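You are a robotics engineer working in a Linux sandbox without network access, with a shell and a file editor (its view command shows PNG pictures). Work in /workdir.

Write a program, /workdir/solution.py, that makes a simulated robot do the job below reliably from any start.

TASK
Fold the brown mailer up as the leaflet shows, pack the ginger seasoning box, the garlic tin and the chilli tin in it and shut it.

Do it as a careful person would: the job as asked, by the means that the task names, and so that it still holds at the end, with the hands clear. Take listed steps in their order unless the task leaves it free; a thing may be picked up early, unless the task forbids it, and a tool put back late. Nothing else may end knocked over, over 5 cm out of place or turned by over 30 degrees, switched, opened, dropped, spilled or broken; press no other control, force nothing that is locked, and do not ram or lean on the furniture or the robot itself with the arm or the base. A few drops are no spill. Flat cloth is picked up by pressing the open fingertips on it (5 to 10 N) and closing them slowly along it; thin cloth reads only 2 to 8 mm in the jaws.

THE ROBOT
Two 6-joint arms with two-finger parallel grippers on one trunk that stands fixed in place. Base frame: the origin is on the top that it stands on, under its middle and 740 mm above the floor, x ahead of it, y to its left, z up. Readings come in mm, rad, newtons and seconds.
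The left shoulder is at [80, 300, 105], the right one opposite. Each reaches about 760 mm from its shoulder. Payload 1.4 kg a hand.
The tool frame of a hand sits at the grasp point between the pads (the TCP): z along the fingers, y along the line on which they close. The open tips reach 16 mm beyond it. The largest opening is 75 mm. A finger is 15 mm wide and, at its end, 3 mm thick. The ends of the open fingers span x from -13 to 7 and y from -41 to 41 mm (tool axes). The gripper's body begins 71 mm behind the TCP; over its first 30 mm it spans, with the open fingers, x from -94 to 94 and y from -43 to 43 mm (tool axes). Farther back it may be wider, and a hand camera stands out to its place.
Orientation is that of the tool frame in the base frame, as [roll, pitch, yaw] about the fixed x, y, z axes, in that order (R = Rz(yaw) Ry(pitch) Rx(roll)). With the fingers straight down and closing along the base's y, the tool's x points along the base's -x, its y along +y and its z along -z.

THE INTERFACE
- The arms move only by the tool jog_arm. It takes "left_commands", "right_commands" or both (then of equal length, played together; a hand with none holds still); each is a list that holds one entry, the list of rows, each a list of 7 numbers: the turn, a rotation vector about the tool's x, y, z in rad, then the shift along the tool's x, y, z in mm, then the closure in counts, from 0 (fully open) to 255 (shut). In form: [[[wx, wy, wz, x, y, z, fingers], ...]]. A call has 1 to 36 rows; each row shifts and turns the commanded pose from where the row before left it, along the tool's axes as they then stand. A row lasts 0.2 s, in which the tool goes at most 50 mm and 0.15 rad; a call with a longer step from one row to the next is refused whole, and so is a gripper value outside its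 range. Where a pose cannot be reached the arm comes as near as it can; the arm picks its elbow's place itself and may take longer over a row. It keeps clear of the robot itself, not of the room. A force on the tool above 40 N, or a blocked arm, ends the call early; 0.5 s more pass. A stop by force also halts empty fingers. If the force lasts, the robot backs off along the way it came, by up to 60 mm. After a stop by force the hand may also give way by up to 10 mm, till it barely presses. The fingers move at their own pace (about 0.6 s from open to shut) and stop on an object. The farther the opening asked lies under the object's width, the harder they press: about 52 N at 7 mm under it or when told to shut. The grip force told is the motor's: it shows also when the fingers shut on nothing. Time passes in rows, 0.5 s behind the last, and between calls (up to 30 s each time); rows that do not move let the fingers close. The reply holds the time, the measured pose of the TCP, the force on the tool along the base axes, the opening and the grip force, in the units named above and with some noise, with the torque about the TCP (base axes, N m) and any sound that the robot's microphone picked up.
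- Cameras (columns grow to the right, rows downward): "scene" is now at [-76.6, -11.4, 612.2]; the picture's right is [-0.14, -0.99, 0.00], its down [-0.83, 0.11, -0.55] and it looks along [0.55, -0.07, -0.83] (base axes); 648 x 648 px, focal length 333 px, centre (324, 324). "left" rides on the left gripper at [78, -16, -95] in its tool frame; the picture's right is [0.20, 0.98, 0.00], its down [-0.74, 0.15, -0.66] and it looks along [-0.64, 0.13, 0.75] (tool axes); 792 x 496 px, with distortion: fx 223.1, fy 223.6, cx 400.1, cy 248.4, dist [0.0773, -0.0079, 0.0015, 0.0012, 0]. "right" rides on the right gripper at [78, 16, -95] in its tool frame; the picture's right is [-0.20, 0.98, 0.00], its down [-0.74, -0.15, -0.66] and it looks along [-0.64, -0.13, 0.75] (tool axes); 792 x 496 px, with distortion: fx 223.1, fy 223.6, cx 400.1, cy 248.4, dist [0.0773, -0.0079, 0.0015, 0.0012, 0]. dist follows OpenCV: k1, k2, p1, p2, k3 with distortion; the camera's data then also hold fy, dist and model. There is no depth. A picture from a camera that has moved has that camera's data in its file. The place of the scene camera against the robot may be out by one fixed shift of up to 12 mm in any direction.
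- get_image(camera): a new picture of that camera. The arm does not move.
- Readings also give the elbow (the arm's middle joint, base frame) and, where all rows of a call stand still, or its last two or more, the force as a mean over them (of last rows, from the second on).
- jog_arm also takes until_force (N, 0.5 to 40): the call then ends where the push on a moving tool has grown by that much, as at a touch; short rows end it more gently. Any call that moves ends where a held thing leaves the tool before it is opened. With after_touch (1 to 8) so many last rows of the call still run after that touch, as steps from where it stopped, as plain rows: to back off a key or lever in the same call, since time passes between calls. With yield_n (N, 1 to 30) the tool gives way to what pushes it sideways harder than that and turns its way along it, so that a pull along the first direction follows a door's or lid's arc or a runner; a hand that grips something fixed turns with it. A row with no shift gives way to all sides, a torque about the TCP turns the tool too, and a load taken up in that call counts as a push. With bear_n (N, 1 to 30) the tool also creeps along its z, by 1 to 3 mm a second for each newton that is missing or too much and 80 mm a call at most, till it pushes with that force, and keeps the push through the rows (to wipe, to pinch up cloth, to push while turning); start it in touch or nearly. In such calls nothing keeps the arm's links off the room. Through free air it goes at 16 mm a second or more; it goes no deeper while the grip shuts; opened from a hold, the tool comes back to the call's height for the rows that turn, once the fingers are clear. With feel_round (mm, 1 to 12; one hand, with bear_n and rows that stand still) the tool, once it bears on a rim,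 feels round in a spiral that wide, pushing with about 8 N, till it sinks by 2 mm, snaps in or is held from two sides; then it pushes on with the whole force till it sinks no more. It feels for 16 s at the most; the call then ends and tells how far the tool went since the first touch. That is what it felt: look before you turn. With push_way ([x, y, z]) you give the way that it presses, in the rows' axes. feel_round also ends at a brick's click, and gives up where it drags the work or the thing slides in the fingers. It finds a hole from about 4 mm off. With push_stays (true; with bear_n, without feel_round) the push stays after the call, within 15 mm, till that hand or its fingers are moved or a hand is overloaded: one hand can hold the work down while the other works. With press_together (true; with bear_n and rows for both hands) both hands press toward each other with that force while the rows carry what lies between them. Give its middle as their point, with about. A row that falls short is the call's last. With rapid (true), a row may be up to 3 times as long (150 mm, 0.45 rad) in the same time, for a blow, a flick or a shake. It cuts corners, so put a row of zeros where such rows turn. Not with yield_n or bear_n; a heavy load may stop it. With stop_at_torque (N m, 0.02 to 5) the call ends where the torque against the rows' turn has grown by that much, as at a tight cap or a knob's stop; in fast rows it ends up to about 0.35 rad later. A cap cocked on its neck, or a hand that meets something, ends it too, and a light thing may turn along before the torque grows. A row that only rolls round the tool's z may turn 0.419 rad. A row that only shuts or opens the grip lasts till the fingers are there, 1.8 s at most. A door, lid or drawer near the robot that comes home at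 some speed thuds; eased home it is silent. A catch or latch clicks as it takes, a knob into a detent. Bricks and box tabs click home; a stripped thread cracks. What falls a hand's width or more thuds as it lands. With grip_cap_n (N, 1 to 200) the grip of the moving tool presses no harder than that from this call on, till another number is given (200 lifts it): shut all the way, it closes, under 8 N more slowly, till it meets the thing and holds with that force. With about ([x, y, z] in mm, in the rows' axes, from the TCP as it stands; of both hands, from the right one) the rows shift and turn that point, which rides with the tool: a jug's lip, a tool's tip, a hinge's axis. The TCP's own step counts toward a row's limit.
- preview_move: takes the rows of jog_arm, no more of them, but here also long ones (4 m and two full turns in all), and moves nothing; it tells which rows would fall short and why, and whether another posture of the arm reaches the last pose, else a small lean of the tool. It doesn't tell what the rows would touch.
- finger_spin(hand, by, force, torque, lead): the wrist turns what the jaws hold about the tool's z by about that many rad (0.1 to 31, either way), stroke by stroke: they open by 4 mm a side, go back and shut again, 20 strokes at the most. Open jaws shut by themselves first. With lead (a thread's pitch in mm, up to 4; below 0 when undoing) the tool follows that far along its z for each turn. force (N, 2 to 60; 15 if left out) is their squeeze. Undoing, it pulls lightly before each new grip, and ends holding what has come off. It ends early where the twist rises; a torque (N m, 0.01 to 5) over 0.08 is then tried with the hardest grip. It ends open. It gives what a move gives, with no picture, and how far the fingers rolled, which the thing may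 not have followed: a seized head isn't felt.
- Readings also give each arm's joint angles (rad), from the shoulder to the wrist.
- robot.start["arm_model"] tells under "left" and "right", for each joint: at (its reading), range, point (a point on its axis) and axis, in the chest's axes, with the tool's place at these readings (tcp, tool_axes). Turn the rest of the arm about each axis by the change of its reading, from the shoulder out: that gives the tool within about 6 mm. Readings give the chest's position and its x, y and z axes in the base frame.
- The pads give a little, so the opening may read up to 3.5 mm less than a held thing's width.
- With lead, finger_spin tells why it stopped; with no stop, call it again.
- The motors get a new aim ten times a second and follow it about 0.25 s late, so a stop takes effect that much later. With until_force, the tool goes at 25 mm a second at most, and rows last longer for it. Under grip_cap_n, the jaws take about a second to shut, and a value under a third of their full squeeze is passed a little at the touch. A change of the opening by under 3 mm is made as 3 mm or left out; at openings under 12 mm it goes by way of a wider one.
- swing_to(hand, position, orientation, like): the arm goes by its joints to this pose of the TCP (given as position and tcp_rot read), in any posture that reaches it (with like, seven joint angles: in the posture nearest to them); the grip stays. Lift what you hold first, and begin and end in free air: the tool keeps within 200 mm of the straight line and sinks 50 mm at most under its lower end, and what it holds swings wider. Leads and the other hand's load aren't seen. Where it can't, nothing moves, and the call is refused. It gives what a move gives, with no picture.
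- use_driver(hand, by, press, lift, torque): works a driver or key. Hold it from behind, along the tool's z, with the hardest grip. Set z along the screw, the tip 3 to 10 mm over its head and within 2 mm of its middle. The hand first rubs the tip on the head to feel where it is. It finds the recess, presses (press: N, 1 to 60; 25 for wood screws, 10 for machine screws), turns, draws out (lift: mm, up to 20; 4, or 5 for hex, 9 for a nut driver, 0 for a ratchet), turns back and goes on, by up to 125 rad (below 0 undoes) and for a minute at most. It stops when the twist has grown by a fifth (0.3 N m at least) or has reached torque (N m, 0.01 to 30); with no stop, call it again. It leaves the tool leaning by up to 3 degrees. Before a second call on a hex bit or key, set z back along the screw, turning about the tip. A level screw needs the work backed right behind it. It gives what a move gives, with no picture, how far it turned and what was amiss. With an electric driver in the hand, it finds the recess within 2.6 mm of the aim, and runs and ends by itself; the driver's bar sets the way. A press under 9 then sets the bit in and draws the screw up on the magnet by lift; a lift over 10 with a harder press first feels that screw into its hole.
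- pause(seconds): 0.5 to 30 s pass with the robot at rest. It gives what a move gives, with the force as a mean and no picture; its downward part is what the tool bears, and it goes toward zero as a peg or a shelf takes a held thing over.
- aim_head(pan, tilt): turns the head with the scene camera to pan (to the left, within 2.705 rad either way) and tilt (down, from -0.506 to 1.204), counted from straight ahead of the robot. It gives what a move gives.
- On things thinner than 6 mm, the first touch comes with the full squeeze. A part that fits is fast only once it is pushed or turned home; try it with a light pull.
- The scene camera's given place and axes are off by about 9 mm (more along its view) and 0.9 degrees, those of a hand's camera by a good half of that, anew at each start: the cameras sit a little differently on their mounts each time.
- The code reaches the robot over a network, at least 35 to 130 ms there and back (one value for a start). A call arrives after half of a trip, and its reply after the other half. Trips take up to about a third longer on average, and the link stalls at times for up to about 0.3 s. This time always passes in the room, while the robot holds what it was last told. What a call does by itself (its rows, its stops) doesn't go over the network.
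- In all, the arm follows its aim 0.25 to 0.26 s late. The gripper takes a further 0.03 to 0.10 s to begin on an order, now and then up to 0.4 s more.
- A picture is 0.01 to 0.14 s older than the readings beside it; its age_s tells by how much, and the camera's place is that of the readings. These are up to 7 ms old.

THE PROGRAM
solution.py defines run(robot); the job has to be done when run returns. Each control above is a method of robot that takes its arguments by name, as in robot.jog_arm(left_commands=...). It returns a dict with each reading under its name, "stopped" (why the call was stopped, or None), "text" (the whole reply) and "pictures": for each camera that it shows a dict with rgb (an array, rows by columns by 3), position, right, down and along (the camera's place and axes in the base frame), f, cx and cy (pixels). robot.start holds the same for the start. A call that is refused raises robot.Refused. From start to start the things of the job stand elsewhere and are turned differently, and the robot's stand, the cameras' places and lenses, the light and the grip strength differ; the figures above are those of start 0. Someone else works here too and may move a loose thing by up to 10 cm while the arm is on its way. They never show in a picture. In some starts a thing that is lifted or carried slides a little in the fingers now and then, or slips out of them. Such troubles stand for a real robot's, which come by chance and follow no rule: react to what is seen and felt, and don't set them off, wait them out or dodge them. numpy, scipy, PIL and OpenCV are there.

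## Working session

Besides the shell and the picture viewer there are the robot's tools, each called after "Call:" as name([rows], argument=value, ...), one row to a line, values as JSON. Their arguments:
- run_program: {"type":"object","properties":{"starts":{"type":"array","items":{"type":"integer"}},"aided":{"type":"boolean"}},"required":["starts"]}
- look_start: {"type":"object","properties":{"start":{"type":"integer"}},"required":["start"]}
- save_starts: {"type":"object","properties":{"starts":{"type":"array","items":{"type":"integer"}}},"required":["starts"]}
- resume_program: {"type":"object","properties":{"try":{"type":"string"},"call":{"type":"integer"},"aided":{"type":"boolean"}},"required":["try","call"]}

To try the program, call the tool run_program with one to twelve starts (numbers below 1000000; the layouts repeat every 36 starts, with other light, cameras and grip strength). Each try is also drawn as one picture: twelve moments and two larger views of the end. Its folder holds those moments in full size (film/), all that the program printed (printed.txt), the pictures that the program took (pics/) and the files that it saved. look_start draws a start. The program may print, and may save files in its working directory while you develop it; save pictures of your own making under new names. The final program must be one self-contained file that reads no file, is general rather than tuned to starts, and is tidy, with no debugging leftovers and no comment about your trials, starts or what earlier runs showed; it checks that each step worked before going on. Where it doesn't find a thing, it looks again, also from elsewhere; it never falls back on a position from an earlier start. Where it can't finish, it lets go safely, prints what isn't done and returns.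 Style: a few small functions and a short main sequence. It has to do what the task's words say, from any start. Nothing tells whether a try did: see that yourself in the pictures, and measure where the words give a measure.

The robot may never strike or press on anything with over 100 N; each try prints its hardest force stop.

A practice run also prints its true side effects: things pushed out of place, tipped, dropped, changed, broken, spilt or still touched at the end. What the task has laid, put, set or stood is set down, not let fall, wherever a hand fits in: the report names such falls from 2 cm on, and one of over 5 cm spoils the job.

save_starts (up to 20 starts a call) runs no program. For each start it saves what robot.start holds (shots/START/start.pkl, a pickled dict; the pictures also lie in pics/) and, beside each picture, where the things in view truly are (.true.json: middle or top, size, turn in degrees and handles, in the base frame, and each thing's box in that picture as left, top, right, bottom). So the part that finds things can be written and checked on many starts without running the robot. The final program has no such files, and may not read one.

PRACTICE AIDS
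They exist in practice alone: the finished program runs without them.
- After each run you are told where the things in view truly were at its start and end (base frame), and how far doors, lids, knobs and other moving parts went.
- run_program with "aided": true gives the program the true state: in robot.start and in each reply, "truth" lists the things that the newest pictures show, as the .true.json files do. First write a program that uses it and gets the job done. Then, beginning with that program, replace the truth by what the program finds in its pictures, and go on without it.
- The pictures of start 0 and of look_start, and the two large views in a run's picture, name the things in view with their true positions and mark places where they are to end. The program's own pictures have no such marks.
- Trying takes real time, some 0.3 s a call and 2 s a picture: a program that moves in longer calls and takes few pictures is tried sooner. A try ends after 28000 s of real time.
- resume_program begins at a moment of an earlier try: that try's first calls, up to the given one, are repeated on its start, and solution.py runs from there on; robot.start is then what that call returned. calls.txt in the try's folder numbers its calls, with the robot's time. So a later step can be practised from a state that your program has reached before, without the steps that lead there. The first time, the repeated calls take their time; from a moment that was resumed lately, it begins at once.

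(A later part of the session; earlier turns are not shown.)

Call:
run_program(starts=[108,146,151,156,157,158,160,161,162,164,165,167], aided=true)

```text
start 108: the program ran to its end; ended at 1045 s after 658 calls; force stops 0; side effects: none; picture: runs/055_start108/film.png
truly, at the start (base frame, mm): brown mailer middle [301.0, -265.0, 2.0], turned 104.0 degrees; ginger seasoning box middle [303.0, 116.0, 17.0], turned 104.0 degrees; brown mailer inside top [298.0, -266.0, 3.0], turned 104.0 degrees; garlic tin middle [216.0, 94.0, 17.0], turned 104.0 degrees; chilli tin middle [128.0, 72.0, 17.0], turned 104.0 degrees; brown mailer front wall middle [387.0, -243.0, 2.0], turned to 0.0 degrees (shut 90.0, open 0.0); brown mailer left front ear middle [415.0, -360.0, 2.0], turned to -0.0 degrees (shut 90.0, open 0.0); brown mailer left outer wall middle [333.0, -391.0, 2.0], turned to -0.0 degrees (shut 90.0, open 0.0); brown mailer left wall top middle [342.0, -425.0, 2.0], turned to 0.0 degrees (shut 90.0, open 0.0); brown mailer left inner wall middle [350.0, -458.0, 2.0], turned to 0.0 degrees (shut 90.0, open 0.0); brown mailer right front ear middle [356.0, -127.0, 2.0], turned to -0.0 degrees (shut 90.0, open 0.0); brown mailer back wall middle [216.0, -286.0, 2.0], turned to -0.0 degrees (shut 90.0, open 0.0); brown mailer left back ear middle [247.0, -402.0, 2.0], turned to 0.0 degrees (shut 90.0, open 0.0); brown mailer right outer wall middle [270.0, -139.0, 2.0], turned to -0.0 degrees (shut 90.0, open 0.0); brown mailer right wall top middle [261.0, -105.0, 2.0], turned to 0.0 degrees (shut 90.0, open 0.0); brown mailer right back ear middle [188.0, -169.0, 2.0], turned to 0.0 degrees (shut 90.0, open 0.0)
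truly, at the end (base frame, mm): brown mailer right wall top middle [262.0, -208.0, 64.0], turned to 93.1 degrees (shut 90.0, open 0.0); brown mailer right lid wing middle [263.0, -199.0, 39.0], turned to 93.2 degrees (shut 90.0, open 0.0); brown mailer right outer wall middle [261.0, -212.0, 33.0], turned to 89.6 degrees (shut 90.0, open 0.0); brown mailer right inner wall middle [262.0, -204.0, 33.0], turned to 86.2 degrees (shut 90.0, open 0.0); brown mailer lid middle [265.0, -113.0, 62.0], turned to 91.2 degrees (shut 90.0, open 0.0); brown mailer front wall middle [208.0, -111.0, 33.0], turned to 89.2 degrees (shut 90.0, open 0.0); brown mailer tuck flap middle [211.0, -111.0, 32.0], turned to 88.4 degrees (shut 90.0, open 0.0); brown mailer back wall middle [321.0, -115.0, 33.0], turned to 91.1 degrees (shut 90.0, open 0.0); brown mailer left wall top middle [268.0, -18.0, 65.0], turned to 88.5 degrees (shut 90.0, open 0.0); brown mailer left lid wing middle [269.0, -26.0, 39.0], turned to 89.0 degrees (shut 90.0, open 0.0); brown mailer left inner wall middle [268.0, -22.0, 34.0], turned to 90.9 degrees (shut 90.0, open 0.0); brown mailer left outer wall middle [268.0, -15.0, 33.0], turned to 89.6 degrees (shut 90.0, open 0.0); white prep board middle [228.0, 102.0, 4.0], turned 103.0 degrees; mailer leaflet middle [-146.0, -283.0, 133.0], turned 97.0 degrees
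truly, parts that move: brown mailer front wall turns from 90 (shut) to 0 (open) degrees: 0 at the start, 0 to 116 on the way, 89.2 at the end; brown mailer left front ear turns from 90 (shut) to 0 (open) degrees: -0 at the start, -0 to 157.2 on the way, 89.5 at the end; brown mailer left outer wall turns from 90 (shut) to 0 (open) degrees: -0 at the start, -0 to 90.5 on the way, 89.6 at the end; brown mailer left wall top turns from 90 (shut) to 0 (open) degrees: 0 at the start, -0.1 to 98.8 on the way, 88.5 at the end; brown mailer left inner wall turns from 90 (shut) to 0 (open) degrees: 0 at the start, 0 to 112.2 on the way, 90.9 at the end; brown mailer right front ear turns from 90 (shut) to 0 (open) degrees: -0 at the start, -0 to 156.1 on the way, 89.5 at the end; brown mailer back wall turns from 90 (shut) to 0 (open) degrees: -0 at the start, -0.2 to 148.2 on the way, 91.1 at the end; brown mailer left back ear turns from 90 (shut) to 0 (open) degrees: 0 at the start, -27.8 to 150.4 on the way, 89.5 at the end
DONE 1045

start 146: the program ran to its end; ended at 1087 s after 694 calls; force stops 2, the hardest at 67 N; side effects: none; picture: runs/055_start146/film.png
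truly, at the start (base frame, mm): brown mailer middle [262.0, 179.0, 2.0], turned 67.0 degrees; ginger seasoning box middle [297.0, 602.0, 17.0], turned 100.0 degrees; brown mailer inside top [258.0, 181.0, 3.0], turned 67.0 degrees; garlic tin middle [208.0, 587.0, 17.0], turned 100.0 degrees; chilli tin middle [120.0, 571.0, 17.0], turned 100.0 degrees; brown mailer right front ear middle [389.0, 256.0, 2.0], turned to -0.0 degrees (shut 90.0, open 0.0); brown mailer right wall top middle [327.0, 331.0, 2.0], turned to 0.0 degrees (shut 90.0, open 0.0); brown mailer right outer wall middle [313.0, 299.0, 2.0], turned to -0.0 degrees (shut 90.0, open 0.0); brown mailer right inner wall middle [340.0, 362.0, 2.0], turned to 0.0 degrees (shut 90.0, open 0.0); brown mailer front wall middle [343.0, 145.0, 2.0], turned to 0.0 degrees (shut 90.0, open 0.0); brown mailer right back ear middle [229.0, 324.0, 2.0], turned to 0.0 degrees (shut 90.0, open 0.0); brown mailer back wall middle [181.0, 214.0, 2.0], turned to -0.0 degrees (shut 90.0, open 0.0); brown mailer left front ear middle [295.0, 35.0, 2.0], turned to -0.0 degrees (shut 90.0, open 0.0); brown mailer lid middle [101.0, 248.0, 2.0], turned to -0.0 degrees (shut 90.0, open 0.0); brown mailer left outer wall middle [211.0, 60.0, 2.0], turned to -0.0 degrees (shut 90.0, open 0.0); brown mailer left back ear middle [135.0, 103.0, 2.0], turned to 0.0 degrees (shut 90.0, open 0.0)
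truly, at the end (base frame, mm): brown mailer left wall top middle [255.0, 130.0, 65.0], turned to 89.1 degrees (shut 90.0, open 0.0); brown mailer right wall top middle [255.0, -61.0, 65.0], turned to 89.9 degrees (shut 90.0, open 0.0); brown mailer left outer wall middle [255.0, 133.0, 33.0], turned to 89.6 degrees (shut 90.0, open 0.0); brown mailer left inner wall middle [255.0, 126.0, 34.0], turned to 90.2 degrees (shut 90.0, open 0.0); brown mailer left lid wing middle [256.0, 120.0, 39.0], turned to 92.5 degrees (shut 90.0, open 0.0); brown mailer right outer wall middle [255.0, -64.0, 33.0], turned to 89.6 degrees (shut 90.0, open 0.0); brown mailer right inner wall middle [255.0, -57.0, 34.0], turned to 89.4 degrees (shut 90.0, open 0.0); brown mailer right lid wing middle [256.0, -52.0, 39.0], turned to 92.3 degrees (shut 90.0, open 0.0); brown mailer lid middle [255.0, 34.0, 62.0], turned to 91.3 degrees (shut 90.0, open 0.0); brown mailer front wall middle [198.0, 34.0, 33.0], turned to 89.4 degrees (shut 90.0, open 0.0); brown mailer tuck flap middle [201.0, 34.0, 32.0], turned to 88.2 degrees (shut 90.0, open 0.0); brown mailer back wall middle [311.0, 34.0, 33.0], turned to 91.0 degrees (shut 90.0, open 0.0); white prep board middle [208.0, 587.0, 4.0], turned 100.0 degrees; mailer leaflet middle [-188.0, 208.0, 133.0], turned 95.0 degrees
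truly, parts that move: brown mailer right front ear turns from 90 (shut) to 0 (open) degrees: -0 at the start, -0 to 150.8 on the way, 89.5 at the end; brown mailer right wall top turns from 90 (shut) to 0 (open) degrees: 0 at the start, -0.1 to 99.3 on the way, 89.9 at the end; brown mailer right outer wall turns from 90 (shut) to 0 (open) degrees: -0 at the start, -0 to 90.4 on the way, 89.6 at the end; brown mailer right inner wall turns from 90 (shut) to 0 (open) degrees: 0 at the start, -0.1 to 105.5 on the way, 89.4 at the end; brown mailer front wall turns from 90 (shut) to 0 (open) degrees: 0 at the start, 0 to 124.9 on the way, 89.4 at the end; brown mailer right back ear turns from 90 (shut) to 0 (open) degrees: 0 at the start, -13.2 to 141.7 on the way, 89.5 at the end; brown mailer back wall turns from 90 (shut) to 0 (open) degrees: -0 at the start, -0.1 to 148.5 on the way, 91 at the end; brown mailer left front ear turns from 90 (shut) to 0 (open) degrees: -0 at the start, -0 to 155.7 on the way, 89.5 at the end
#377 Trouble at pack ginger - provoked
#442 Trouble at pack ginger - the left arm cannot reach [ 289. -140.   93.]
#470 Trouble at pack garlic - the left hand does not get to its place
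#660 Trouble at shut - the lid does not stay shut
DONE 1086

start 151: the program ran to its end; ended at 1128 s after 733 calls; force stops 4, the hardest at 40 N; side effects: none; picture: runs/055_start151/film.png
truly, at the start (base frame, mm): brown mailer middle [241.0, 238.0, 2.0], turned 100.0 degrees; ginger seasoning box middle [335.0, 596.0, 17.0], turned 103.0 degrees; brown mailer inside top [237.0, 237.0, 3.0], turned 100.0 degrees; garlic tin middle [248.0, 576.0, 17.0], turned 103.0 degrees; chilli tin middle [160.0, 555.0, 17.0], turned 103.0 degrees; brown mailer front wall middle [328.0, 253.0, 2.0], turned to 0.0 degrees (shut 90.0, open 0.0); brown mailer right front ear middle [306.0, 371.0, 2.0], turned to -0.0 degrees (shut 90.0, open 0.0); brown mailer left front ear middle [348.0, 135.0, 2.0], turned to -0.0 degrees (shut 90.0, open 0.0); brown mailer right outer wall middle [219.0, 366.0, 2.0], turned to -0.0 degrees (shut 90.0, open 0.0); brown mailer left outer wall middle [264.0, 110.0, 2.0], turned to -0.0 degrees (shut 90.0, open 0.0); brown mailer right inner wall middle [206.0, 434.0, 2.0], turned to 0.0 degrees (shut 90.0, open 0.0); brown mailer back wall middle [154.0, 222.0, 2.0], turned to -0.0 degrees (shut 90.0, open 0.0); brown mailer left wall top middle [270.0, 75.0, 2.0], turned to 0.0 degrees (shut 90.0, open 0.0); brown mailer left inner wall middle [276.0, 42.0, 2.0], turned to 0.0 degrees (shut 90.0, open 0.0); brown mailer left back ear middle [177.0, 104.0, 2.0], turned to 0.0 degrees (shut 90.0, open 0.0); white prep board middle [248.0, 576.0, 4.0], turned 103.0 degrees
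truly, at the end (base frame, mm): brown mailer left wall top middle [264.0, 123.0, 65.0], turned to 88.6 degrees (shut 90.0, open 0.0); brown mailer right wall top middle [266.0, -68.0, 65.0], turned to 89.8 degrees (shut 90.0, open 0.0); brown mailer left outer wall middle [264.0, 126.0, 33.0], turned to 89.6 degrees (shut 90.0, open 0.0); brown mailer left inner wall middle [264.0, 119.0, 34.0], turned to 90.7 degrees (shut 90.0, open 0.0); brown mailer left lid wing middle [265.0, 113.0, 39.0], turned to 92.4 degrees (shut 90.0, open 0.0); brown mailer right outer wall middle [266.0, -71.0, 33.0], turned to 89.6 degrees (shut 90.0, open 0.0); brown mailer right inner wall middle [266.0, -64.0, 34.0], turned to 89.6 degrees (shut 90.0, open 0.0); brown mailer right lid wing middle [267.0, -58.0, 39.0], turned to 93.1 degrees (shut 90.0, open 0.0); brown mailer lid middle [266.0, 27.0, 62.0], turned to 91.2 degrees (shut 90.0, open 0.0); brown mailer front wall middle [208.0, 27.0, 33.0], turned to 89.2 degrees (shut 90.0, open 0.0); brown mailer tuck flap middle [211.0, 27.0, 32.0], turned to 88.4 degrees (shut 90.0, open 0.0); brown mailer back wall middle [321.0, 28.0, 33.0], turned to 91.2 degrees (shut 90.0, open 0.0); white prep board middle [248.0, 576.0, 4.0], turned 103.0 degrees; mailer leaflet middle [-161.0, 238.0, 133.0], turned 93.0 degrees
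truly, parts that move: brown mailer front wall turns from 90 (shut) to 0 (open) degrees: 0 at the start, 0 to 124.9 on the way, 89.2 at the end; brown mailer right front ear turns from 90 (shut) to 0 (open) degrees: -0 at the start, -0 to 152.6 on the way, 89.5 at the end; brown mailer left front ear turns from 90 (shut) to 0 (open) degrees: -0 at the start, -0 to 151.8 on the way, 89.5 at the end; brown mailer right outer wall turns from 90 (shut) to 0 (open) degrees: -0 at the start, -0 to 90.4 on the way, 89.6 at the end; brown mailer left outer wall turns from 90 (shut) to 0 (open) degrees: -0 at the start, -0 to 90.4 on the way, 89.6 at the end; brown mailer right inner wall turns from 90 (shut) to 0 (open) degrees: 0 at the start, -0.1 to 107.3 on the way, 89.6 at the end; brown mailer back wall turns from 90 (shut) to 0 (open) degrees: -0 at the start, -0.1 to 154.6 on the way, 91.2 at the end; brown mailer left wall top turns from 90 (shut) to 0 (open) degrees: 0 at the start, -0.2 to 99.1 on the way, 88.6 at the end
#419 Trouble at pack garlic - the garlic is not in the hand
#546 Trouble at pack chilli - the chilli does not get to its place in the box
DONE 1127

start 156: the program ran to its end; ended at 946 s after 605 calls; force stops 1, the hardest at 40 N; side effects: none; picture: runs/055_start156/film.png
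truly, at the start (base frame, mm): brown mailer middle [226.0, 138.0, 2.0], turned 69.0 degrees; ginger seasoning box middle [303.0, 507.0, 17.0], turned 89.0 degrees; brown mailer inside top [222.0, 140.0, 3.0], turned 69.0 degrees; garlic tin middle [213.0, 509.0, 17.0], turned 89.0 degrees; chilli tin middle [123.0, 510.0, 17.0], turned 89.0 degrees; brown mailer right front ear middle [350.0, 219.0, 2.0], turned to -0.0 degrees (shut 90.0, open 0.0); brown mailer right inner wall middle [297.0, 324.0, 2.0], turned to 0.0 degrees (shut 90.0, open 0.0); brown mailer right wall top middle [285.0, 292.0, 2.0], turned to 0.0 degrees (shut 90.0, open 0.0); brown mailer right outer wall middle [273.0, 260.0, 2.0], turned to -0.0 degrees (shut 90.0, open 0.0); brown mailer front wall middle [308.0, 107.0, 2.0], turned to 0.0 degrees (shut 90.0, open 0.0); brown mailer right back ear middle [188.0, 281.0, 2.0], turned to 0.0 degrees (shut 90.0, open 0.0); white prep board middle [213.0, 509.0, 4.0], turned 89.0 degrees; brown mailer back wall middle [144.0, 170.0, 2.0], turned to -0.0 degrees (shut 90.0, open 0.0); brown mailer right lid wing middle [102.0, 304.0, 2.0], turned to 0.0 degrees (shut 90.0, open 0.0); brown mailer left front ear middle [264.0, -5.0, 2.0], turned to -0.0 degrees (shut 90.0, open 0.0); brown mailer left inner wall middle [154.0, -47.0, 2.0], turned to 0.0 degrees (shut 90.0, open 0.0)
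truly, at the end (base frame, mm): brown mailer left wall top middle [268.0, 126.0, 65.0], turned to 89.2 degrees (shut 90.0, open 0.0); brown mailer right wall top middle [269.0, -64.0, 65.0], turned to 90.0 degrees (shut 90.0, open 0.0); brown mailer left outer wall middle [268.0, 129.0, 33.0], turned to 89.6 degrees (shut 90.0, open 0.0); brown mailer left inner wall middle [268.0, 122.0, 34.0], turned to 90.1 degrees (shut 90.0, open 0.0); brown mailer left lid wing middle [269.0, 117.0, 39.0], turned to 92.2 degrees (shut 90.0, open 0.0); brown mailer right outer wall middle [269.0, -68.0, 33.0], turned to 89.6 degrees (shut 90.0, open 0.0); brown mailer right inner wall middle [269.0, -61.0, 34.0], turned to 89.3 degrees (shut 90.0, open 0.0); brown mailer right lid wing middle [270.0, -55.0, 39.0], turned to 93.3 degrees (shut 90.0, open 0.0); white prep board middle [213.0, 509.0, 4.0], turned 89.0 degrees; brown mailer lid middle [269.0, 31.0, 62.0], turned to 91.2 degrees (shut 90.0, open 0.0); brown mailer front wall middle [211.0, 30.0, 33.0], turned to 89.2 degrees (shut 90.0, open 0.0); brown mailer tuck flap middle [214.0, 30.0, 32.0], turned to 88.4 degrees (shut 90.0, open 0.0); brown mailer back wall middle [324.0, 31.0, 33.0], turned to 91.2 degrees (shut 90.0, open 0.0)
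truly, parts that move: brown mailer right front ear turns from 90 (shut) to 0 (open) degrees: -0 at the start, -0 to 147.6 on the way, 89.5 at the end; brown mailer right inner wall turns from 90 (shut) to 0 (open) degrees: 0 at the start, -0.1 to 105.4 on the way, 89.3 at the end; brown mailer right wall top turns from 90 (shut) to 0 (open) degrees: 0 at the start, -0.1 to 98.7 on the way, 90 at the end; brown mailer right outer wall turns from 90 (shut) to 0 (open) degrees: -0 at the start, -0 to 90.4 on the way, 89.6 at the end; brown mailer front wall turns from 90 (shut) to 0 (open) degrees: 0 at the start, 0 to 107.4 on the way, 89.2 at the end; brown mailer right back ear turns from 90 (shut) to 0 (open) degrees: 0 at the start, -21.5 to 142.3 on the way, 89.5 at the end; brown mailer back wall turns from 90 (shut) to 0 (open) degrees: -0 at the start, -0.1 to 152.8 on the way, 91.2 at the end; brown mailer right lid wing turns from 90 (shut) to 0 (open) degrees: 0 at the start, 0 to 159.6 on the way, 93.3 at the end
#404 Trouble at pack garlic - provoked
#460 Trouble at pack chilli - provoked
DONE 945

start 157: the program ran to its end; ended at 1104 s after 752 calls; force stops 0; side effects: none; picture: runs/055_start157/film.png
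truly, at the start (base frame, mm): brown mailer middle [261.0, 204.0, 2.0], turned 97.0 degrees; ginger seasoning box middle [308.0, 583.0, 17.0], turned 112.0 degrees; brown mailer inside top [257.0, 203.0, 3.0], turned 97.0 degrees; garlic tin middle [225.0, 549.0, 17.0], turned 112.0 degrees; chilli tin middle [142.0, 516.0, 17.0], turned 112.0 degrees; brown mailer right front ear middle [332.0, 334.0, 2.0], turned to -0.0 degrees (shut 90.0, open 0.0); brown mailer front wall middle [348.0, 215.0, 2.0], turned to 0.0 degrees (shut 90.0, open 0.0); brown mailer right outer wall middle [245.0, 333.0, 2.0], turned to -0.0 degrees (shut 90.0, open 0.0); brown mailer right wall top middle [241.0, 368.0, 2.0], turned to 0.0 degrees (shut 90.0, open 0.0); brown mailer right inner wall middle [237.0, 402.0, 2.0], turned to 0.0 degrees (shut 90.0, open 0.0); brown mailer left front ear middle [361.0, 95.0, 2.0], turned to -0.0 degrees (shut 90.0, open 0.0); brown mailer right back ear middle [160.0, 313.0, 2.0], turned to 0.0 degrees (shut 90.0, open 0.0); brown mailer back wall middle [173.0, 193.0, 2.0], turned to -0.0 degrees (shut 90.0, open 0.0); brown mailer left outer wall middle [277.0, 75.0, 2.0], turned to -0.0 degrees (shut 90.0, open 0.0); brown mailer left wall top middle [281.0, 40.0, 2.0], turned to 0.0 degrees (shut 90.0, open 0.0); brown mailer left back ear middle [189.0, 74.0, 2.0], turned to 0.0 degrees (shut 90.0, open 0.0)
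truly, at the end (base frame, mm): brown mailer left wall top middle [257.0, 124.0, 65.0], turned to 87.3 degrees (shut 90.0, open 0.0); brown mailer right wall top middle [263.0, -66.0, 65.0], turned to 89.5 degrees (shut 90.0, open 0.0); brown mailer left outer wall middle [257.0, 127.0, 33.0], turned to 89.6 degrees (shut 90.0, open 0.0); brown mailer left inner wall middle [257.0, 120.0, 34.0], turned to 92.1 degrees (shut 90.0, open 0.0); brown mailer left lid wing middle [258.0, 115.0, 39.0], turned to 92.5 degrees (shut 90.0, open 0.0); brown mailer right outer wall middle [264.0, -70.0, 33.0], turned to 89.6 degrees (shut 90.0, open 0.0); brown mailer right inner wall middle [263.0, -63.0, 34.0], turned to 89.9 degrees (shut 90.0, open 0.0); brown mailer right lid wing middle [264.0, -57.0, 39.0], turned to 92.4 degrees (shut 90.0, open 0.0); brown mailer lid middle [260.0, 29.0, 62.0], turned to 91.2 degrees (shut 90.0, open 0.0); white prep board middle [225.0, 549.0, 4.0], turned 112.0 degrees; brown mailer tuck flap middle [206.0, 27.0, 32.0], turned to 88.4 degrees (shut 90.0, open 0.0); brown mailer front wall middle [203.0, 27.0, 33.0], turned to 89.2 degrees (shut 90.0, open 0.0); brown mailer back wall middle [316.0, 31.0, 33.0], turned to 91.2 degrees (shut 90.0, open 0.0); mailer leaflet middle [-167.0, 273.0, 133.0], turned 80.0 degrees
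truly, parts that move: brown mailer right front ear turns from 90 (shut) to 0 (open) degrees: -0 at the start, -0 to 149.5 on the way, 89.5 at the end; brown mailer front wall turns from 90 (shut) to 0 (open) degrees: 0 at the start, 0 to 106.5 on the way, 89.2 at the end; brown mailer right outer wall turns from 90 (shut) to 0 (open) degrees: -0 at the start, -0 to 90.4 on the way, 89.6 at the end; brown mailer right wall top turns from 90 (shut) to 0 (open) degrees: 0 at the start, -0.2 to 99.2 on the way, 89.5 at the end; brown mailer right inner wall turns from 90 (shut) to 0 (open) degrees: 0 at the start, -0.1 to 107.9 on the way, 89.9 at the end; brown mailer left front ear turns from 90 (shut) to 0 (open) degrees: -0 at the start, -0 to 147.3 on the way, 89.5 at the end; brown mailer right back ear turns from 90 (shut) to 0 (open) degrees: 0 at the start, -12.6 to 142.6 on the way, 89.8 at the end; brown mailer back wall turns from 90 (shut) to 0 (open) degrees: -0 at the start, -0.2 to 148.4 on the way, 91.2 at the end
#432 Trouble at pack chilli - provoked
#525 Trouble at pack chilli - the chilli does not get to its place in the box
#639 Trouble at pack chilli - the chilli does not get to its place in the box
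DONE 1104

start 158: the program ran to its end; ended at 1083 s after 802 calls; force stops 1, the hardest at 40 N; side effects: kit board was pushed out of place; picture: runs/055_start158/film.png
truly, at the start (base frame, mm): brown mailer middle [259.0, -182.0, 2.0], turned 58.0 degrees; ginger seasoning box middle [112.0, 122.0, 17.0], turned -87.0 degrees; brown mailer inside top [256.0, -180.0, 3.0], turned 58.0 degrees; garlic tin middle [202.0, 127.0, 17.0], turned -87.0 degrees; chilli tin middle [292.0, 132.0, 17.0], turned -87.0 degrees; brown mailer front wall middle [333.0, -229.0, 2.0], turned to 0.0 degrees (shut 90.0, open 0.0); brown mailer left front ear middle [268.0, -330.0, 2.0], turned to -0.0 degrees (shut 90.0, open 0.0); brown mailer right front ear middle [397.0, -127.0, 2.0], turned to -0.0 degrees (shut 90.0, open 0.0); brown mailer left outer wall middle [190.0, -292.0, 2.0], turned to -0.0 degrees (shut 90.0, open 0.0); brown mailer left wall top middle [171.0, -321.0, 2.0], turned to 0.0 degrees (shut 90.0, open 0.0); brown mailer right outer wall middle [329.0, -72.0, 2.0], turned to -0.0 degrees (shut 90.0, open 0.0); brown mailer left inner wall middle [153.0, -350.0, 2.0], turned to 0.0 degrees (shut 90.0, open 0.0); brown mailer right wall top middle [347.0, -43.0, 2.0], turned to 0.0 degrees (shut 90.0, open 0.0); white prep board middle [202.0, 127.0, 4.0], turned -87.0 degrees; brown mailer back wall middle [185.0, -135.0, 2.0], turned to -0.0 degrees (shut 90.0, open 0.0); brown mailer left back ear middle [122.0, -237.0, 2.0], turned to 0.0 degrees (shut 90.0, open 0.0)
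truly, at the end (base frame, mm): brown mailer middle [285.0, -54.0, 2.0], turned -88.0 degrees; ginger seasoning box middle [281.0, 91.0, 9.0], turned 0.0 degrees; brown mailer inside top [289.0, -54.0, 3.0], turned -88.0 degrees; garlic tin middle [303.0, 257.0, 17.0], turned -89.0 degrees; chilli tin middle [393.0, 258.0, 17.0], turned -89.0 degrees; brown mailer right lid wing middle [350.0, -162.0, 120.0], turned to 0.1 degrees (shut 90.0, open 0.0); brown mailer tuck flap middle [354.0, -51.0, 202.0], turned to -0.9 degrees (shut 90.0, open 0.0); brown mailer right wall top middle [288.0, -149.0, 65.0], turned to 89.7 degrees (shut 90.0, open 0.0); white prep board middle [303.0, 257.0, 4.0], turned -89.0 degrees; brown mailer right outer wall middle [288.0, -152.0, 33.0], turned to 89.6 degrees (shut 90.0, open 0.0); brown mailer left lid wing middle [346.0, 58.0, 119.0], turned to -6.7 degrees (shut 90.0, open 0.0); brown mailer right inner wall middle [288.0, -145.0, 34.0], turned to 89.7 degrees (shut 90.0, open 0.0); brown mailer right back ear middle [320.0, -148.0, 32.0], turned to 89.5 degrees (shut 90.0, open 0.0); brown mailer lid middle [347.0, -52.0, 119.0], turned to -3.9 degrees (shut 90.0, open 0.0); brown mailer left wall top middle [282.0, 41.0, 65.0], turned to 88.4 degrees (shut 90.0, open 0.0); brown mailer back wall middle [342.0, -52.0, 33.0], turned to 89.4 degrees (shut 90.0, open 0.0)
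truly, parts that move: brown mailer front wall turns from 90 (shut) to 0 (open) degrees: 0 at the start, 0 to 122.5 on the way, 89.6 at the end; brown mailer left front ear turns from 90 (shut) to 0 (open) degrees: -0 at the start, -0 to 152.1 on the way, 89.5 at the end; brown mailer right front ear turns from 90 (shut) to 0 (open) degrees: -0 at the start, -0 to 171.8 on the way, 89.5 at the end; brown mailer left outer wall turns from 90 (shut) to 0 (open) degrees: -0 at the start, -0 to 90.4 on the way, 89.6 at the end; brown mailer left wall top turns from 90 (shut) to 0 (open) degrees: 0 at the start, 0 to 98 on the way, 88.4 at the end; brown mailer right outer wall turns from 90 (shut) to 0 (open) degrees: -0 at the start, -0 to 90.4 on the way, 89.6 at the end; brown mailer left inner wall turns from 90 (shut) to 0 (open) degrees: 0 at the start, 0 to 110.5 on the way, 91 at the end; brown mailer right wall top turns from 90 (shut) to 0 (open) degrees: 0 at the start, -0.2 to 98.3 on the way, 89.7 at the end
#248 Trouble at fold_ears right - an arm has met something on its way
#262 Trouble at fold_ears right - the left hand has missed the front wall
#452 Trouble at pack ginger - provoked
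#535 Trouble at pack ginger - the ginger does not get to its place in the box
#624 Trouble at pack ginger - the ginger does not get to its place in the box
#710 Trouble at pack ginger - the ginger does not get to its place in the box
#797 Trouble at pack ginger - the ginger does not get to its place in the box
FAILED pack_ginger 797 pack ginger and what comes after it

start 160: the program ran to its end; ended at 1032 s after 690 calls; force stops 5, the hardest at 47 N; side effects: none; picture: runs/055_start160/film.png
truly, at the start (base frame, mm): brown mailer middle [214.0, -196.0, 2.0], turned 117.0 degrees; ginger seasoning box middle [216.0, 158.0, 17.0], turned 92.0 degrees; brown mailer inside top [210.0, -198.0, 3.0], turned 117.0 degrees; garlic tin middle [126.0, 155.0, 17.0], turned 92.0 degrees; chilli tin middle [36.0, 152.0, 17.0], turned 92.0 degrees; brown mailer left front ear middle [345.0, -265.0, 2.0], turned to -0.0 degrees (shut 90.0, open 0.0); brown mailer left wall top middle [288.0, -344.0, 2.0], turned to 0.0 degrees (shut 90.0, open 0.0); brown mailer left inner wall middle [303.0, -374.0, 2.0], turned to 0.0 degrees (shut 90.0, open 0.0); brown mailer left outer wall middle [272.0, -312.0, 2.0], turned to -0.0 degrees (shut 90.0, open 0.0); brown mailer front wall middle [292.0, -157.0, 2.0], turned to 0.0 degrees (shut 90.0, open 0.0); brown mailer left back ear middle [190.0, -342.0, 2.0], turned to 0.0 degrees (shut 90.0, open 0.0); brown mailer back wall middle [135.0, -236.0, 2.0], turned to -0.0 degrees (shut 90.0, open 0.0); brown mailer right front ear middle [237.0, -50.0, 2.0], turned to -0.0 degrees (shut 90.0, open 0.0); white prep board middle [126.0, 155.0, 4.0], turned 92.0 degrees; brown mailer right outer wall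 middle [155.0, -80.0, 2.0], turned to -0.0 degrees (shut 90.0, open 0.0); brown mailer lid middle [58.0, -274.0, 2.0], turned to -0.0 degrees (shut 90.0, open 0.0)
truly, at the end (base frame, mm): brown mailer right wall top middle [259.0, -119.0, 64.0], turned to 93.1 degrees (shut 90.0, open 0.0); brown mailer right outer wall middle [259.0, -122.0, 33.0], turned to 89.6 degrees (shut 90.0, open 0.0); brown mailer right inner wall middle [259.0, -115.0, 33.0], turned to 86.2 degrees (shut 90.0, open 0.0); brown mailer left wall top middle [262.0, 71.0, 65.0], turned to 89.3 degrees (shut 90.0, open 0.0); brown mailer left outer wall middle [262.0, 75.0, 33.0], turned to 89.6 degrees (shut 90.0, open 0.0); brown mailer left lid wing middle [263.0, 63.0, 39.0], turned to 91.5 degrees (shut 90.0, open 0.0); white prep board middle [161.0, 157.0, 4.0], turned 90.0 degrees; brown mailer left inner wall middle [262.0, 68.0, 34.0], turned to 90.0 degrees (shut 90.0, open 0.0); brown mailer lid middle [261.0, -24.0, 62.0], turned to 91.2 degrees (shut 90.0, open 0.0); brown mailer back wall middle [317.0, -25.0, 33.0], turned to 91.1 degrees (shut 90.0, open 0.0); brown mailer tuck flap middle [207.0, -23.0, 32.0], turned to 88.4 degrees (shut 90.0, open 0.0); brown mailer front wall middle [204.0, -23.0, 33.0], turned to 89.2 degrees (shut 90.0, open 0.0)
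truly, parts that move: brown mailer left front ear turns from 90 (shut) to 0 (open) degrees: -0 at the start, -0 to 153.5 on the way, 89.5 at the end; brown mailer left wall top turns from 90 (shut) to 0 (open) degrees: 0 at the start, -0.2 to 98 on the way, 89.3 at the end; brown mailer left inner wall turns from 90 (shut) to 0 (open) degrees: 0 at the start, -0.1 to 110.1 on the way, 90 at the end; brown mailer left outer wall turns from 90 (shut) to 0 (open) degrees: -0 at the start, -0 to 90.4 on the way, 89.6 at the end; brown mailer front wall turns from 90 (shut) to 0 (open) degrees: 0 at the start, 0 to 106.3 on the way, 89.2 at the end; brown mailer left back ear turns from 90 (shut) to 0 (open) degrees: 0 at the start, -26.1 to 148.3 on the way, 89.5 at the end; brown mailer back wall turns from 90 (shut) to 0 (open) degrees: -0 at the start, -0.1 to 147.3 on the way, 91.1 at the end; brown mailer right front ear turns from 90 (shut) to 0 (open) degrees: -0 at the start, -0 to 157.1 on the way, 89.5 at the end
#665 Trouble at tidy - the board will not slide
DONE 1032

start 161: the program ran to its end; ended at 957 s after 605 calls; force stops 0; side effects: none; picture: runs/055_start161/film.png
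truly, at the start (base frame, mm): brown mailer middle [231.0, -241.0, 2.0], turned 123.0 degrees; ginger seasoning box middle [318.0, 42.0, 17.0], turned 84.0 degrees; brown mailer inside top [227.0, -243.0, 3.0], turned 123.0 degrees; garlic tin middle [229.0, 52.0, 17.0], turned 84.0 degrees; chilli tin middle [139.0, 62.0, 17.0], turned 84.0 degrees; brown mailer left front ear middle [369.0, -294.0, 2.0], turned to -0.0 degrees (shut 90.0, open 0.0); brown mailer left outer wall middle [302.0, -350.0, 2.0], turned to -0.0 degrees (shut 90.0, open 0.0); brown mailer left wall top middle [321.0, -379.0, 2.0], turned to 0.0 degrees (shut 90.0, open 0.0); brown mailer left inner wall middle [339.0, -408.0, 2.0], turned to 0.0 degrees (shut 90.0, open 0.0); brown mailer front wall middle [304.0, -193.0, 2.0], turned to 0.0 degrees (shut 90.0, open 0.0); brown mailer left back ear middle [224.0, -389.0, 2.0], turned to 0.0 degrees (shut 90.0, open 0.0); brown mailer back wall middle [157.0, -289.0, 2.0], turned to -0.0 degrees (shut 90.0, open 0.0); brown mailer right front ear middle [238.0, -93.0, 2.0], turned to -0.0 degrees (shut 90.0, open 0.0); brown mailer left lid wing middle [144.0, -429.0, 2.0], turned to 0.0 degrees (shut 90.0, open 0.0); brown mailer right outer wall middle [160.0, -132.0, 2.0], turned to -0.0 degrees (shut 90.0, open 0.0); white prep board middle [229.0, 52.0, 4.0], turned 84.0 degrees
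truly, at the end (base frame, mm): brown mailer middle [266.0, -135.0, 2.0], turned -90.0 degrees; brown mailer right wall top middle [267.0, -230.0, 65.0], turned to 89.8 degrees (shut 90.0, open 0.0); brown mailer right lid wing middle [268.0, -221.0, 39.0], turned to 92.4 degrees (shut 90.0, open 0.0); brown mailer right outer wall middle [267.0, -234.0, 33.0], turned to 89.6 degrees (shut 90.0, open 0.0); brown mailer right inner wall middle [267.0, -227.0, 34.0], turned to 89.6 degrees (shut 90.0, open 0.0); brown mailer lid middle [267.0, -135.0, 62.0], turned to 91.2 degrees (shut 90.0, open 0.0); brown mailer front wall middle [209.0, -135.0, 33.0], turned to 89.2 degrees (shut 90.0, open 0.0); brown mailer tuck flap middle [212.0, -135.0, 32.0], turned to 88.4 degrees (shut 90.0, open 0.0); brown mailer back wall middle [322.0, -135.0, 33.0], turned to 91.1 degrees (shut 90.0, open 0.0); brown mailer left wall top middle [266.0, -40.0, 65.0], turned to 88.1 degrees (shut 90.0, open 0.0); brown mailer left lid wing middle [267.0, -49.0, 39.0], turned to 92.3 degrees (shut 90.0, open 0.0); brown mailer left inner wall middle [266.0, -44.0, 34.0], turned to 91.3 degrees (shut 90.0, open 0.0); brown mailer left outer wall middle [266.0, -37.0, 33.0], turned to 89.6 degrees (shut 90.0, open 0.0); white prep board middle [226.0, 77.0, 4.0], turned 87.0 degrees; mailer leaflet middle [-177.0, -237.0, 133.0], turned 86.0 degrees
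truly, parts that move: brown mailer left front ear turns from 90 (shut) to 0 (open) degrees: -0 at the start, -0 to 152 on the way, 89.5 at the end; brown mailer left outer wall turns from 90 (shut) to 0 (open) degrees: -0 at the start, -0 to 90.4 on the way, 89.6 at the end; brown mailer left wall top turns from 90 (shut) to 0 (open) degrees: 0 at the start, -0.1 to 96.2 on the way, 88.1 at the end; brown mailer left inner wall turns from 90 (shut) to 0 (open) degrees: 0 at the start, -0.1 to 109.8 on the way, 91.3 at the end; brown mailer front wall turns from 90 (shut) to 0 (open) degrees: 0 at the start, 0 to 116 on the way, 89.2 at the end; brown mailer left back ear turns from 90 (shut) to 0 (open) degrees: 0 at the start, -28.4 to 142.5 on the way, 89.5 at the end; brown mailer back wall turns from 90 (shut) to 0 (open) degrees: -0 at the start, -0.1 to 148.4 on the way, 91.1 at the end; brown mailer right front ear turns from 90 (shut) to 0 (open) degrees: -0 at the start, -0 to 156.2 on the way, 89.5 at the end
DONE 957

start 162: the program ran to its end; ended at 924 s after 608 calls; force stops 1, the hardest at 40 N; side effects: none; picture: runs/055_start162/film.png
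truly, at the start (base frame, mm): brown mailer middle [277.0, -175.0, 2.0], turned 112.0 degrees; ginger seasoning box middle [278.0, 132.0, 17.0], turned 84.0 degrees; brown mailer inside top [274.0, -177.0, 3.0], turned 112.0 degrees; garlic tin middle [188.0, 142.0, 17.0], turned 84.0 degrees; chilli tin middle [99.0, 152.0, 17.0], turned 84.0 degrees; brown mailer left front ear middle [403.0, -253.0, 2.0], turned to -0.0 degrees (shut 90.0, open 0.0); brown mailer left wall top middle [340.0, -328.0, 2.0], turned to 0.0 degrees (shut 90.0, open 0.0); brown mailer left outer wall middle [327.0, -295.0, 2.0], turned to -0.0 degrees (shut 90.0, open 0.0); brown mailer left inner wall middle [353.0, -359.0, 2.0], turned to 0.0 degrees (shut 90.0, open 0.0); brown mailer left back ear middle [243.0, -319.0, 2.0], turned to 0.0 degrees (shut 90.0, open 0.0); brown mailer front wall middle [359.0, -142.0, 2.0], turned to 0.0 degrees (shut 90.0, open 0.0); brown mailer back wall middle [196.0, -209.0, 2.0], turned to -0.0 degrees (shut 90.0, open 0.0); brown mailer left lid wing middle [158.0, -344.0, 2.0], turned to 0.0 degrees (shut 90.0, open 0.0); white prep board middle [188.0, 142.0, 4.0], turned 84.0 degrees; brown mailer right front ear middle [312.0, -31.0, 2.0], turned to -0.0 degrees (shut 90.0, open 0.0); brown mailer lid middle [116.0, -242.0, 2.0], turned to -0.0 degrees (shut 90.0, open 0.0)
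truly, at the end (base frame, mm): brown mailer right wall top middle [267.0, -143.0, 65.0], turned to 88.8 degrees (shut 90.0, open 0.0); brown mailer right outer wall middle [267.0, -146.0, 33.0], turned to 89.6 degrees (shut 90.0, open 0.0); brown mailer right lid wing middle [268.0, -133.0, 39.0], turned to 94.1 degrees (shut 90.0, open 0.0); brown mailer right inner wall middle [267.0, -139.0, 34.0], turned to 90.6 degrees (shut 90.0, open 0.0); brown mailer lid middle [269.0, -48.0, 62.0], turned to 91.2 degrees (shut 90.0, open 0.0); brown mailer front wall middle [211.0, -47.0, 33.0], turned to 89.2 degrees (shut 90.0, open 0.0); brown mailer tuck flap middle [214.0, -47.0, 32.0], turned to 88.4 degrees (shut 90.0, open 0.0); brown mailer back wall middle [324.0, -48.0, 33.0], turned to 91.1 degrees (shut 90.0, open 0.0); brown mailer left wall top middle [269.0, 47.0, 65.0], turned to 89.0 degrees (shut 90.0, open 0.0); brown mailer left lid wing middle [270.0, 38.0, 39.0], turned to 93.8 degrees (shut 90.0, open 0.0); brown mailer left inner wall middle [269.0, 44.0, 34.0], turned to 90.3 degrees (shut 90.0, open 0.0); brown mailer left outer wall middle [269.0, 51.0, 33.0], turned to 89.6 degrees (shut 90.0, open 0.0); white prep board middle [219.0, 150.0, 4.0], turned 82.0 degrees
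truly, parts that move: brown mailer left front ear turns from 90 (shut) to 0 (open) degrees: -0 at the start, -0 to 151.4 on the way, 89.5 at the end; brown mailer left wall top turns from 90 (shut) to 0 (open) degrees: 0 at the start, -0.1 to 98.4 on the way, 89 at the end; brown mailer left outer wall turns from 90 (shut) to 0 (open) degrees: -0 at the start, -0 to 90.4 on the way, 89.6 at the end; brown mailer left inner wall turns from 90 (shut) to 0 (open) degrees: 0 at the start, 0 to 110.8 on the way, 90.3 at the end; brown mailer left back ear turns from 90 (shut) to 0 (open) degrees: 0 at the start, -27.9 to 144.3 on the way, 89.5 at the end; brown mailer front wall turns from 90 (shut) to 0 (open) degrees: 0 at the start, 0 to 107.1 on the way, 89.2 at the end; brown mailer back wall turns from 90 (shut) to 0 (open) degrees: -0 at the start, -0.1 to 148.3 on the way, 91.1 at the end; brown mailer left lid wing turns from 90 (shut) to 0 (open) degrees: 0 at the start, -19.8 to 160.2 on the way, 93.8 at the end
DONE 924

start 164: the program ran to its end; ended at 888 s after 554 calls; force stops 0; side effects: none; picture: runs/055_start164/film.png
truly, at the start (base frame, mm): brown mailer middle [246.0, 115.0, 2.0], turned 105.0 degrees; ginger seasoning box middle [297.0, 403.0, 17.0], turned 33.0 degrees; brown mailer inside top [243.0, 114.0, 3.0], turned 105.0 degrees; garlic tin middle [248.0, 478.0, 17.0], turned 33.0 degrees; chilli tin middle [199.0, 553.0, 17.0], turned 33.0 degrees; brown mailer right front ear middle [300.0, 253.0, 2.0], turned to -0.0 degrees (shut 90.0, open 0.0); brown mailer front wall middle [331.0, 137.0, 2.0], turned to 0.0 degrees (shut 90.0, open 0.0); brown mailer right outer wall middle [213.0, 241.0,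 2.0], turned to -0.0 degrees (shut 90.0, open 0.0); brown mailer right wall top middle [204.0, 274.0, 2.0], turned to 0.0 degrees (shut 90.0, open 0.0); brown mailer right inner wall middle [196.0, 307.0, 2.0], turned to 0.0 degrees (shut 90.0, open 0.0); white prep board middle [248.0, 478.0, 4.0], turned 33.0 degrees; brown mailer left inner wall middle [297.0, -78.0, 2.0], turned to 0.0 degrees (shut 90.0, open 0.0); brown mailer left wall top middle [288.0, -44.0, 2.0], turned to 0.0 degrees (shut 90.0, open 0.0); brown mailer left front ear middle [361.0, 21.0, 2.0], turned to -0.0 degrees (shut 90.0, open 0.0); brown mailer right back ear middle [132.0, 209.0, 2.0], turned to 0.0 degrees (shut 90.0, open 0.0); brown mailer left outer wall middle [280.0, -11.0, 2.0], turned to -0.0 degrees (shut 90.0, open 0.0)
truly, at the end (base frame, mm): brown mailer left wall top middle [264.0, 124.0, 65.0], turned to 88.9 degrees (shut 90.0, open 0.0); brown mailer right wall top middle [262.0, -66.0, 65.0], turned to 90.6 degrees (shut 90.0, open 0.0); brown mailer left outer wall middle [264.0, 128.0, 33.0], turned to 89.6 degrees (shut 90.0, open 0.0); brown mailer left inner wall middle [264.0, 121.0, 34.0], turned to 90.4 degrees (shut 90.0, open 0.0); brown mailer left lid wing middle [265.0, 115.0, 39.0], turned to 93.9 degrees (shut 90.0, open 0.0); brown mailer right outer wall middle [262.0, -69.0, 33.0], turned to 89.6 degrees (shut 90.0, open 0.0); brown mailer right inner wall middle [262.0, -62.0, 33.0], turned to 88.7 degrees (shut 90.0, open 0.0); brown mailer right lid wing middle [263.0, -57.0, 39.0], turned to 92.3 degrees (shut 90.0, open 0.0); white prep board middle [248.0, 478.0, 4.0], turned 33.0 degrees; brown mailer lid middle [263.0, 29.0, 62.0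], turned to 91.2 degrees (shut 90.0, open 0.0); brown mailer front wall middle [206.0, 30.0, 33.0], turned to 89.2 degrees (shut 90.0, open 0.0); brown mailer tuck flap middle [209.0, 30.0, 32.0], turned to 88.4 degrees (shut 90.0, open 0.0); brown mailer back wall middle [319.0, 29.0, 33.0], turned to 91.2 degrees (shut 90.0, open 0.0)
truly, parts that move: brown mailer right front ear turns from 90 (shut) to 0 (open) degrees: -0 at the start, -0 to 152.7 on the way, 89.5 at the end; brown mailer front wall turns from 90 (shut) to 0 (open) degrees: 0 at the start, 0 to 115 on the way, 89.2 at the end; brown mailer right outer wall turns from 90 (shut) to 0 (open) degrees: -0 at the start, -0 to 90.4 on the way, 89.6 at the end; brown mailer right wall top turns from 90 (shut) to 0 (open) degrees: 0 at the start, -0.1 to 99.6 on the way, 90.6 at the end; brown mailer right inner wall turns from 90 (shut) to 0 (open) degrees: 0 at the start, -0.1 to 104.7 on the way, 88.7 at the end; brown mailer left inner wall turns from 90 (shut) to 0 (open) degrees: 0 at the start, -0.1 to 111.6 on the way, 90.4 at the end; brown mailer left wall top turns from 90 (shut) to 0 (open) degrees: 0 at the start, -0.2 to 98.7 on the way, 88.9 at the end; brown mailer left front ear turns from 90 (shut) to 0 (open) degrees: -0 at the start, -0 to 155.7 on the way, 89.5 at the end
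DONE 888

start 165: the program ran to its end; ended at 832 s after 541 calls; force stops 1, the hardest at 40 N; side effects: none; picture: runs/055_start165/film.png
truly, at the start (base frame, mm): brown mailer middle [212.0, 38.0, 2.0], turned 127.0 degrees; ginger seasoning box middle [291.0, 302.0, 17.0], turned 28.0 degrees; brown mailer inside top [209.0, 35.0, 3.0], turned 127.0 degrees; garlic tin middle [249.0, 382.0, 17.0], turned 28.0 degrees; chilli tin middle [207.0, 462.0, 17.0], turned 28.0 degrees; white prep board middle [249.0, 382.0, 4.0], turned 28.0 degrees; brown mailer left inner wall middle [332.0, -122.0, 2.0], turned to 0.0 degrees (shut 90.0, open 0.0); brown mailer right front ear middle [209.0, 186.0, 2.0], turned to -0.0 degrees (shut 90.0, open 0.0); brown mailer left wall top middle [311.0, -94.0, 2.0], turned to 0.0 degrees (shut 90.0, open 0.0); brown mailer front wall middle [282.0, 90.0, 2.0], turned to 0.0 degrees (shut 90.0, open 0.0); brown mailer left outer wall middle [290.0, -66.0, 2.0], turned to -0.0 degrees (shut 90.0, open 0.0); brown mailer left back ear middle [215.0, -110.0, 2.0], turned to 0.0 degrees (shut 90.0, open 0.0); brown mailer left front ear middle [354.0, -6.0, 2.0], turned to -0.0 degrees (shut 90.0, open 0.0); brown mailer left lid wing middle [139.0, -156.0, 2.0], turned to 0.0 degrees (shut 90.0, open 0.0); brown mailer right outer wall middle [134.0, 141.0, 2.0], turned to -0.0 degrees (shut 90.0, open 0.0); brown mailer right wall top middle [113.0, 169.0, 2.0], turned to 0.0 degrees (shut 90.0, open 0.0)
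truly, at the end (base frame, mm): white prep board middle [249.0, 382.0, 4.0], turned 28.0 degrees; brown mailer left wall top middle [264.0, 125.0, 65.0], turned to 89.4 degrees (shut 90.0, open 0.0); brown mailer right wall top middle [264.0, -65.0, 65.0], turned to 89.1 degrees (shut 90.0, open 0.0); brown mailer left outer wall middle [264.0, 129.0, 33.0], turned to 89.6 degrees (shut 90.0, open 0.0); brown mailer left inner wall middle [264.0, 121.0, 34.0], turned to 89.9 degrees (shut 90.0, open 0.0); brown mailer left lid wing middle [265.0, 116.0, 39.0], turned to 93.3 degrees (shut 90.0, open 0.0); brown mailer right outer wall middle [264.0, -68.0, 33.0], turned to 89.6 degrees (shut 90.0, open 0.0); brown mailer right inner wall middle [264.0, -61.0, 34.0], turned to 90.2 degrees (shut 90.0, open 0.0); brown mailer right lid wing middle [265.0, -56.0, 39.0], turned to 93.5 degrees (shut 90.0, open 0.0); brown mailer lid middle [264.0, 30.0, 62.0], turned to 91.2 degrees (shut 90.0, open 0.0); brown mailer front wall middle [207.0, 30.0, 33.0], turned to 89.2 degrees (shut 90.0, open 0.0); brown mailer tuck flap middle [210.0, 30.0, 32.0], turned to 88.4 degrees (shut 90.0, open 0.0); brown mailer back wall middle [320.0, 30.0, 33.0], turned to 91.2 degrees (shut 90.0, open 0.0)
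truly, parts that move: brown mailer left inner wall turns from 90 (shut) to 0 (open) degrees: 0 at the start, -0.1 to 105.6 on the way, 89.9 at the end; brown mailer right front ear turns from 90 (shut) to 0 (open) degrees: -0 at the start, -0 to 152.5 on the way, 89.5 at the end; brown mailer left wall top turns from 90 (shut) to 0 (open) degrees: 0 at the start, -0.1 to 98.4 on the way, 89.4 at the end; brown mailer front wall turns from 90 (shut) to 0 (open) degrees: 0 at the start, 0 to 122.7 on the way, 89.2 at the end; brown mailer left outer wall turns from 90 (shut) to 0 (open) degrees: -0 at the start, -0 to 90.4 on the way, 89.6 at the end; brown mailer left back ear turns from 90 (shut) to 0 (open) degrees: 0 at the start, -28.4 to 144.8 on the way, 89.5 at the end; brown mailer left front ear turns from 90 (shut) to 0 (open) degrees: -0 at the start, -0 to 156.6 on the way, 89.5 at the end; brown mailer left lid wing turns from 90 (shut) to 0 (open) degrees: 0 at the start, -19.6 to 163.7 on the way, 93.3 at the end
DONE 832

start 167: the program ran to its end; ended at 372 s after 285 calls; force stops 1, the hardest at 40 N; side effects: none; picture: runs/055_start167/film.png
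truly, at the start (base frame, mm): brown mailer middle [229.0, 201.0, 2.0], turned 77.0 degrees; ginger seasoning box middle [222.0, 558.0, 17.0], turned 84.0 degrees; brown mailer inside top [225.0, 202.0, 3.0], turned 77.0 degrees; garlic tin middle [133.0, 567.0, 17.0], turned 84.0 degrees; chilli tin middle [43.0, 577.0, 17.0], turned 84.0 degrees; brown mailer right front ear middle [340.0, 298.0, 2.0], turned to -0.0 degrees (shut 90.0, open 0.0); brown mailer front wall middle [314.0, 181.0, 2.0], turned to -0.0 degrees (shut 90.0, open 0.0); brown mailer right outer wall middle [258.0, 327.0, 2.0], turned to -0.0 degrees (shut 90.0, open 0.0); brown mailer right wall top middle [266.0, 361.0, 2.0], turned to 0.0 degrees (shut 90.0, open 0.0); brown mailer right inner wall middle [273.0, 395.0, 2.0], turned to 0.0 degrees (shut 90.0, open 0.0); brown mailer right back ear middle [171.0, 337.0, 2.0], turned to 0.0 degrees (shut 90.0, open 0.0); brown mailer left front ear middle [286.0, 64.0, 2.0], turned to -0.0 degrees (shut 90.0, open 0.0); brown mailer back wall middle [143.0, 220.0, 2.0], turned to -0.0 degrees (shut 90.0, open 0.0); brown mailer left outer wall middle [200.0, 74.0, 2.0], turned to -0.0 degrees (shut 90.0, open 0.0); brown mailer right lid wing middle [83.0, 347.0, 2.0], turned to 0.0 degrees (shut 90.0, open 0.0); brown mailer left wall top middle [192.0, 40.0, 2.0], turned to 0.0 degrees (shut 90.0, open 0.0)
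truly, at the end (base frame, mm): brown mailer middle [242.0, 159.0, 2.0], turned -79.0 degrees; ginger seasoning box middle [222.0, 558.0, 17.0], turned 84.0 degrees; brown mailer inside top [246.0, 159.0, 3.0], turned -79.0 degrees; garlic tin middle [133.0, 567.0, 17.0], turned 84.0 degrees; brown mailer tuck flap middle [328.0, 176.0, 200.0], turned to -0.5 degrees (shut 90.0, open 0.0); brown mailer left lid wing middle [286.0, 279.0, 120.0], turned to 15.2 degrees (shut 90.0, open 0.0); brown mailer lid middle [313.0, 173.0, 118.0], turned to -5.2 degrees (shut 90.0, open 0.0); brown mailer left back ear middle [285.0, 288.0, 31.0], turned to -17.7 degrees (shut 90.0, open 0.0); brown mailer back wall middle [300.0, 170.0, 33.0], turned to 84.7 degrees (shut 90.0, open 0.0); brown mailer right lid wing middle [335.0, 64.0, 119.0], turned to -0.5 degrees (shut 90.0, open 0.0); brown mailer left outer wall middle [217.0, 286.0, 2.0], turned to 0.0 degrees (shut 90.0, open 0.0); brown mailer left front ear middle [149.0, 262.0, 28.0], turned to 0.0 degrees (shut 90.0, open 0.0); brown mailer left wall top middle [210.0, 320.0, 2.0], turned to 0.0 degrees (shut 90.0, open 0.0); brown mailer left inner wall middle [203.0, 354.0, 2.0], turned to -0.0 degrees (shut 90.0, open 0.0); brown mailer front wall middle [172.0, 145.0, 29.0], turned to 61.4 degrees (shut 90.0, open 0.0); brown mailer right back ear middle [331.0, 55.0, 31.0], turned to -17.7 degrees (shut 90.0, open 0.0)
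truly, parts that move: brown mailer right front ear turns from 90 (shut) to 0 (open) degrees: -0 at the start, -0 to -0 on the way, 0 at the end; brown mailer front wall turns from 90 (shut) to 0 (open) degrees: -0 at the start, -0 to 123.2 on the way, 61.4 at the end; brown mailer right outer wall turns from 90 (shut) to 0 (open) degrees: -0 at the start, -0 to 0.6 on the way, 0.6 at the end; brown mailer right wall top turns from 90 (shut) to 0 (open) degrees: 0 at the start, -0.1 to 0.7 on the way, 0.7 at the end; brown mailer right inner wall turns from 90 (shut) to 0 (open) degrees: 0 at the start, -0.1 to 0 on the way, -0 at the end; brown mailer right back ear turns from 90 (shut) to 0 (open) degrees: 0 at the start, -17.7 to 0.2 on the way, -17.7 at the end; brown mailer left front ear turns from 90 (shut) to 0 (open) degrees: -0 at the start, -0 to 0.1 on the way, 0 at the end; brown mailer back wall turns from 90 (shut) to 0 (open) degrees: -0 at the start, -0.3 to 150.8 on the way, 84.7 at the end
#198 Trying the back again: the left arm cannot reach [299. 239.  98.]
#216 Trouble at fold_ears right - the left hand does not get to its place
#230 Trouble at fold_ears right - the left hand does not get to its place
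#246 Trouble at fold_ears right - the left hand does not get to its place
#262 Trouble at fold_ears right - the left hand does not get to its place
#278 Trouble at fold_ears right - the left hand does not get to its place
FAILED fold_ears_right 278 fold_ears right and what comes after it
```

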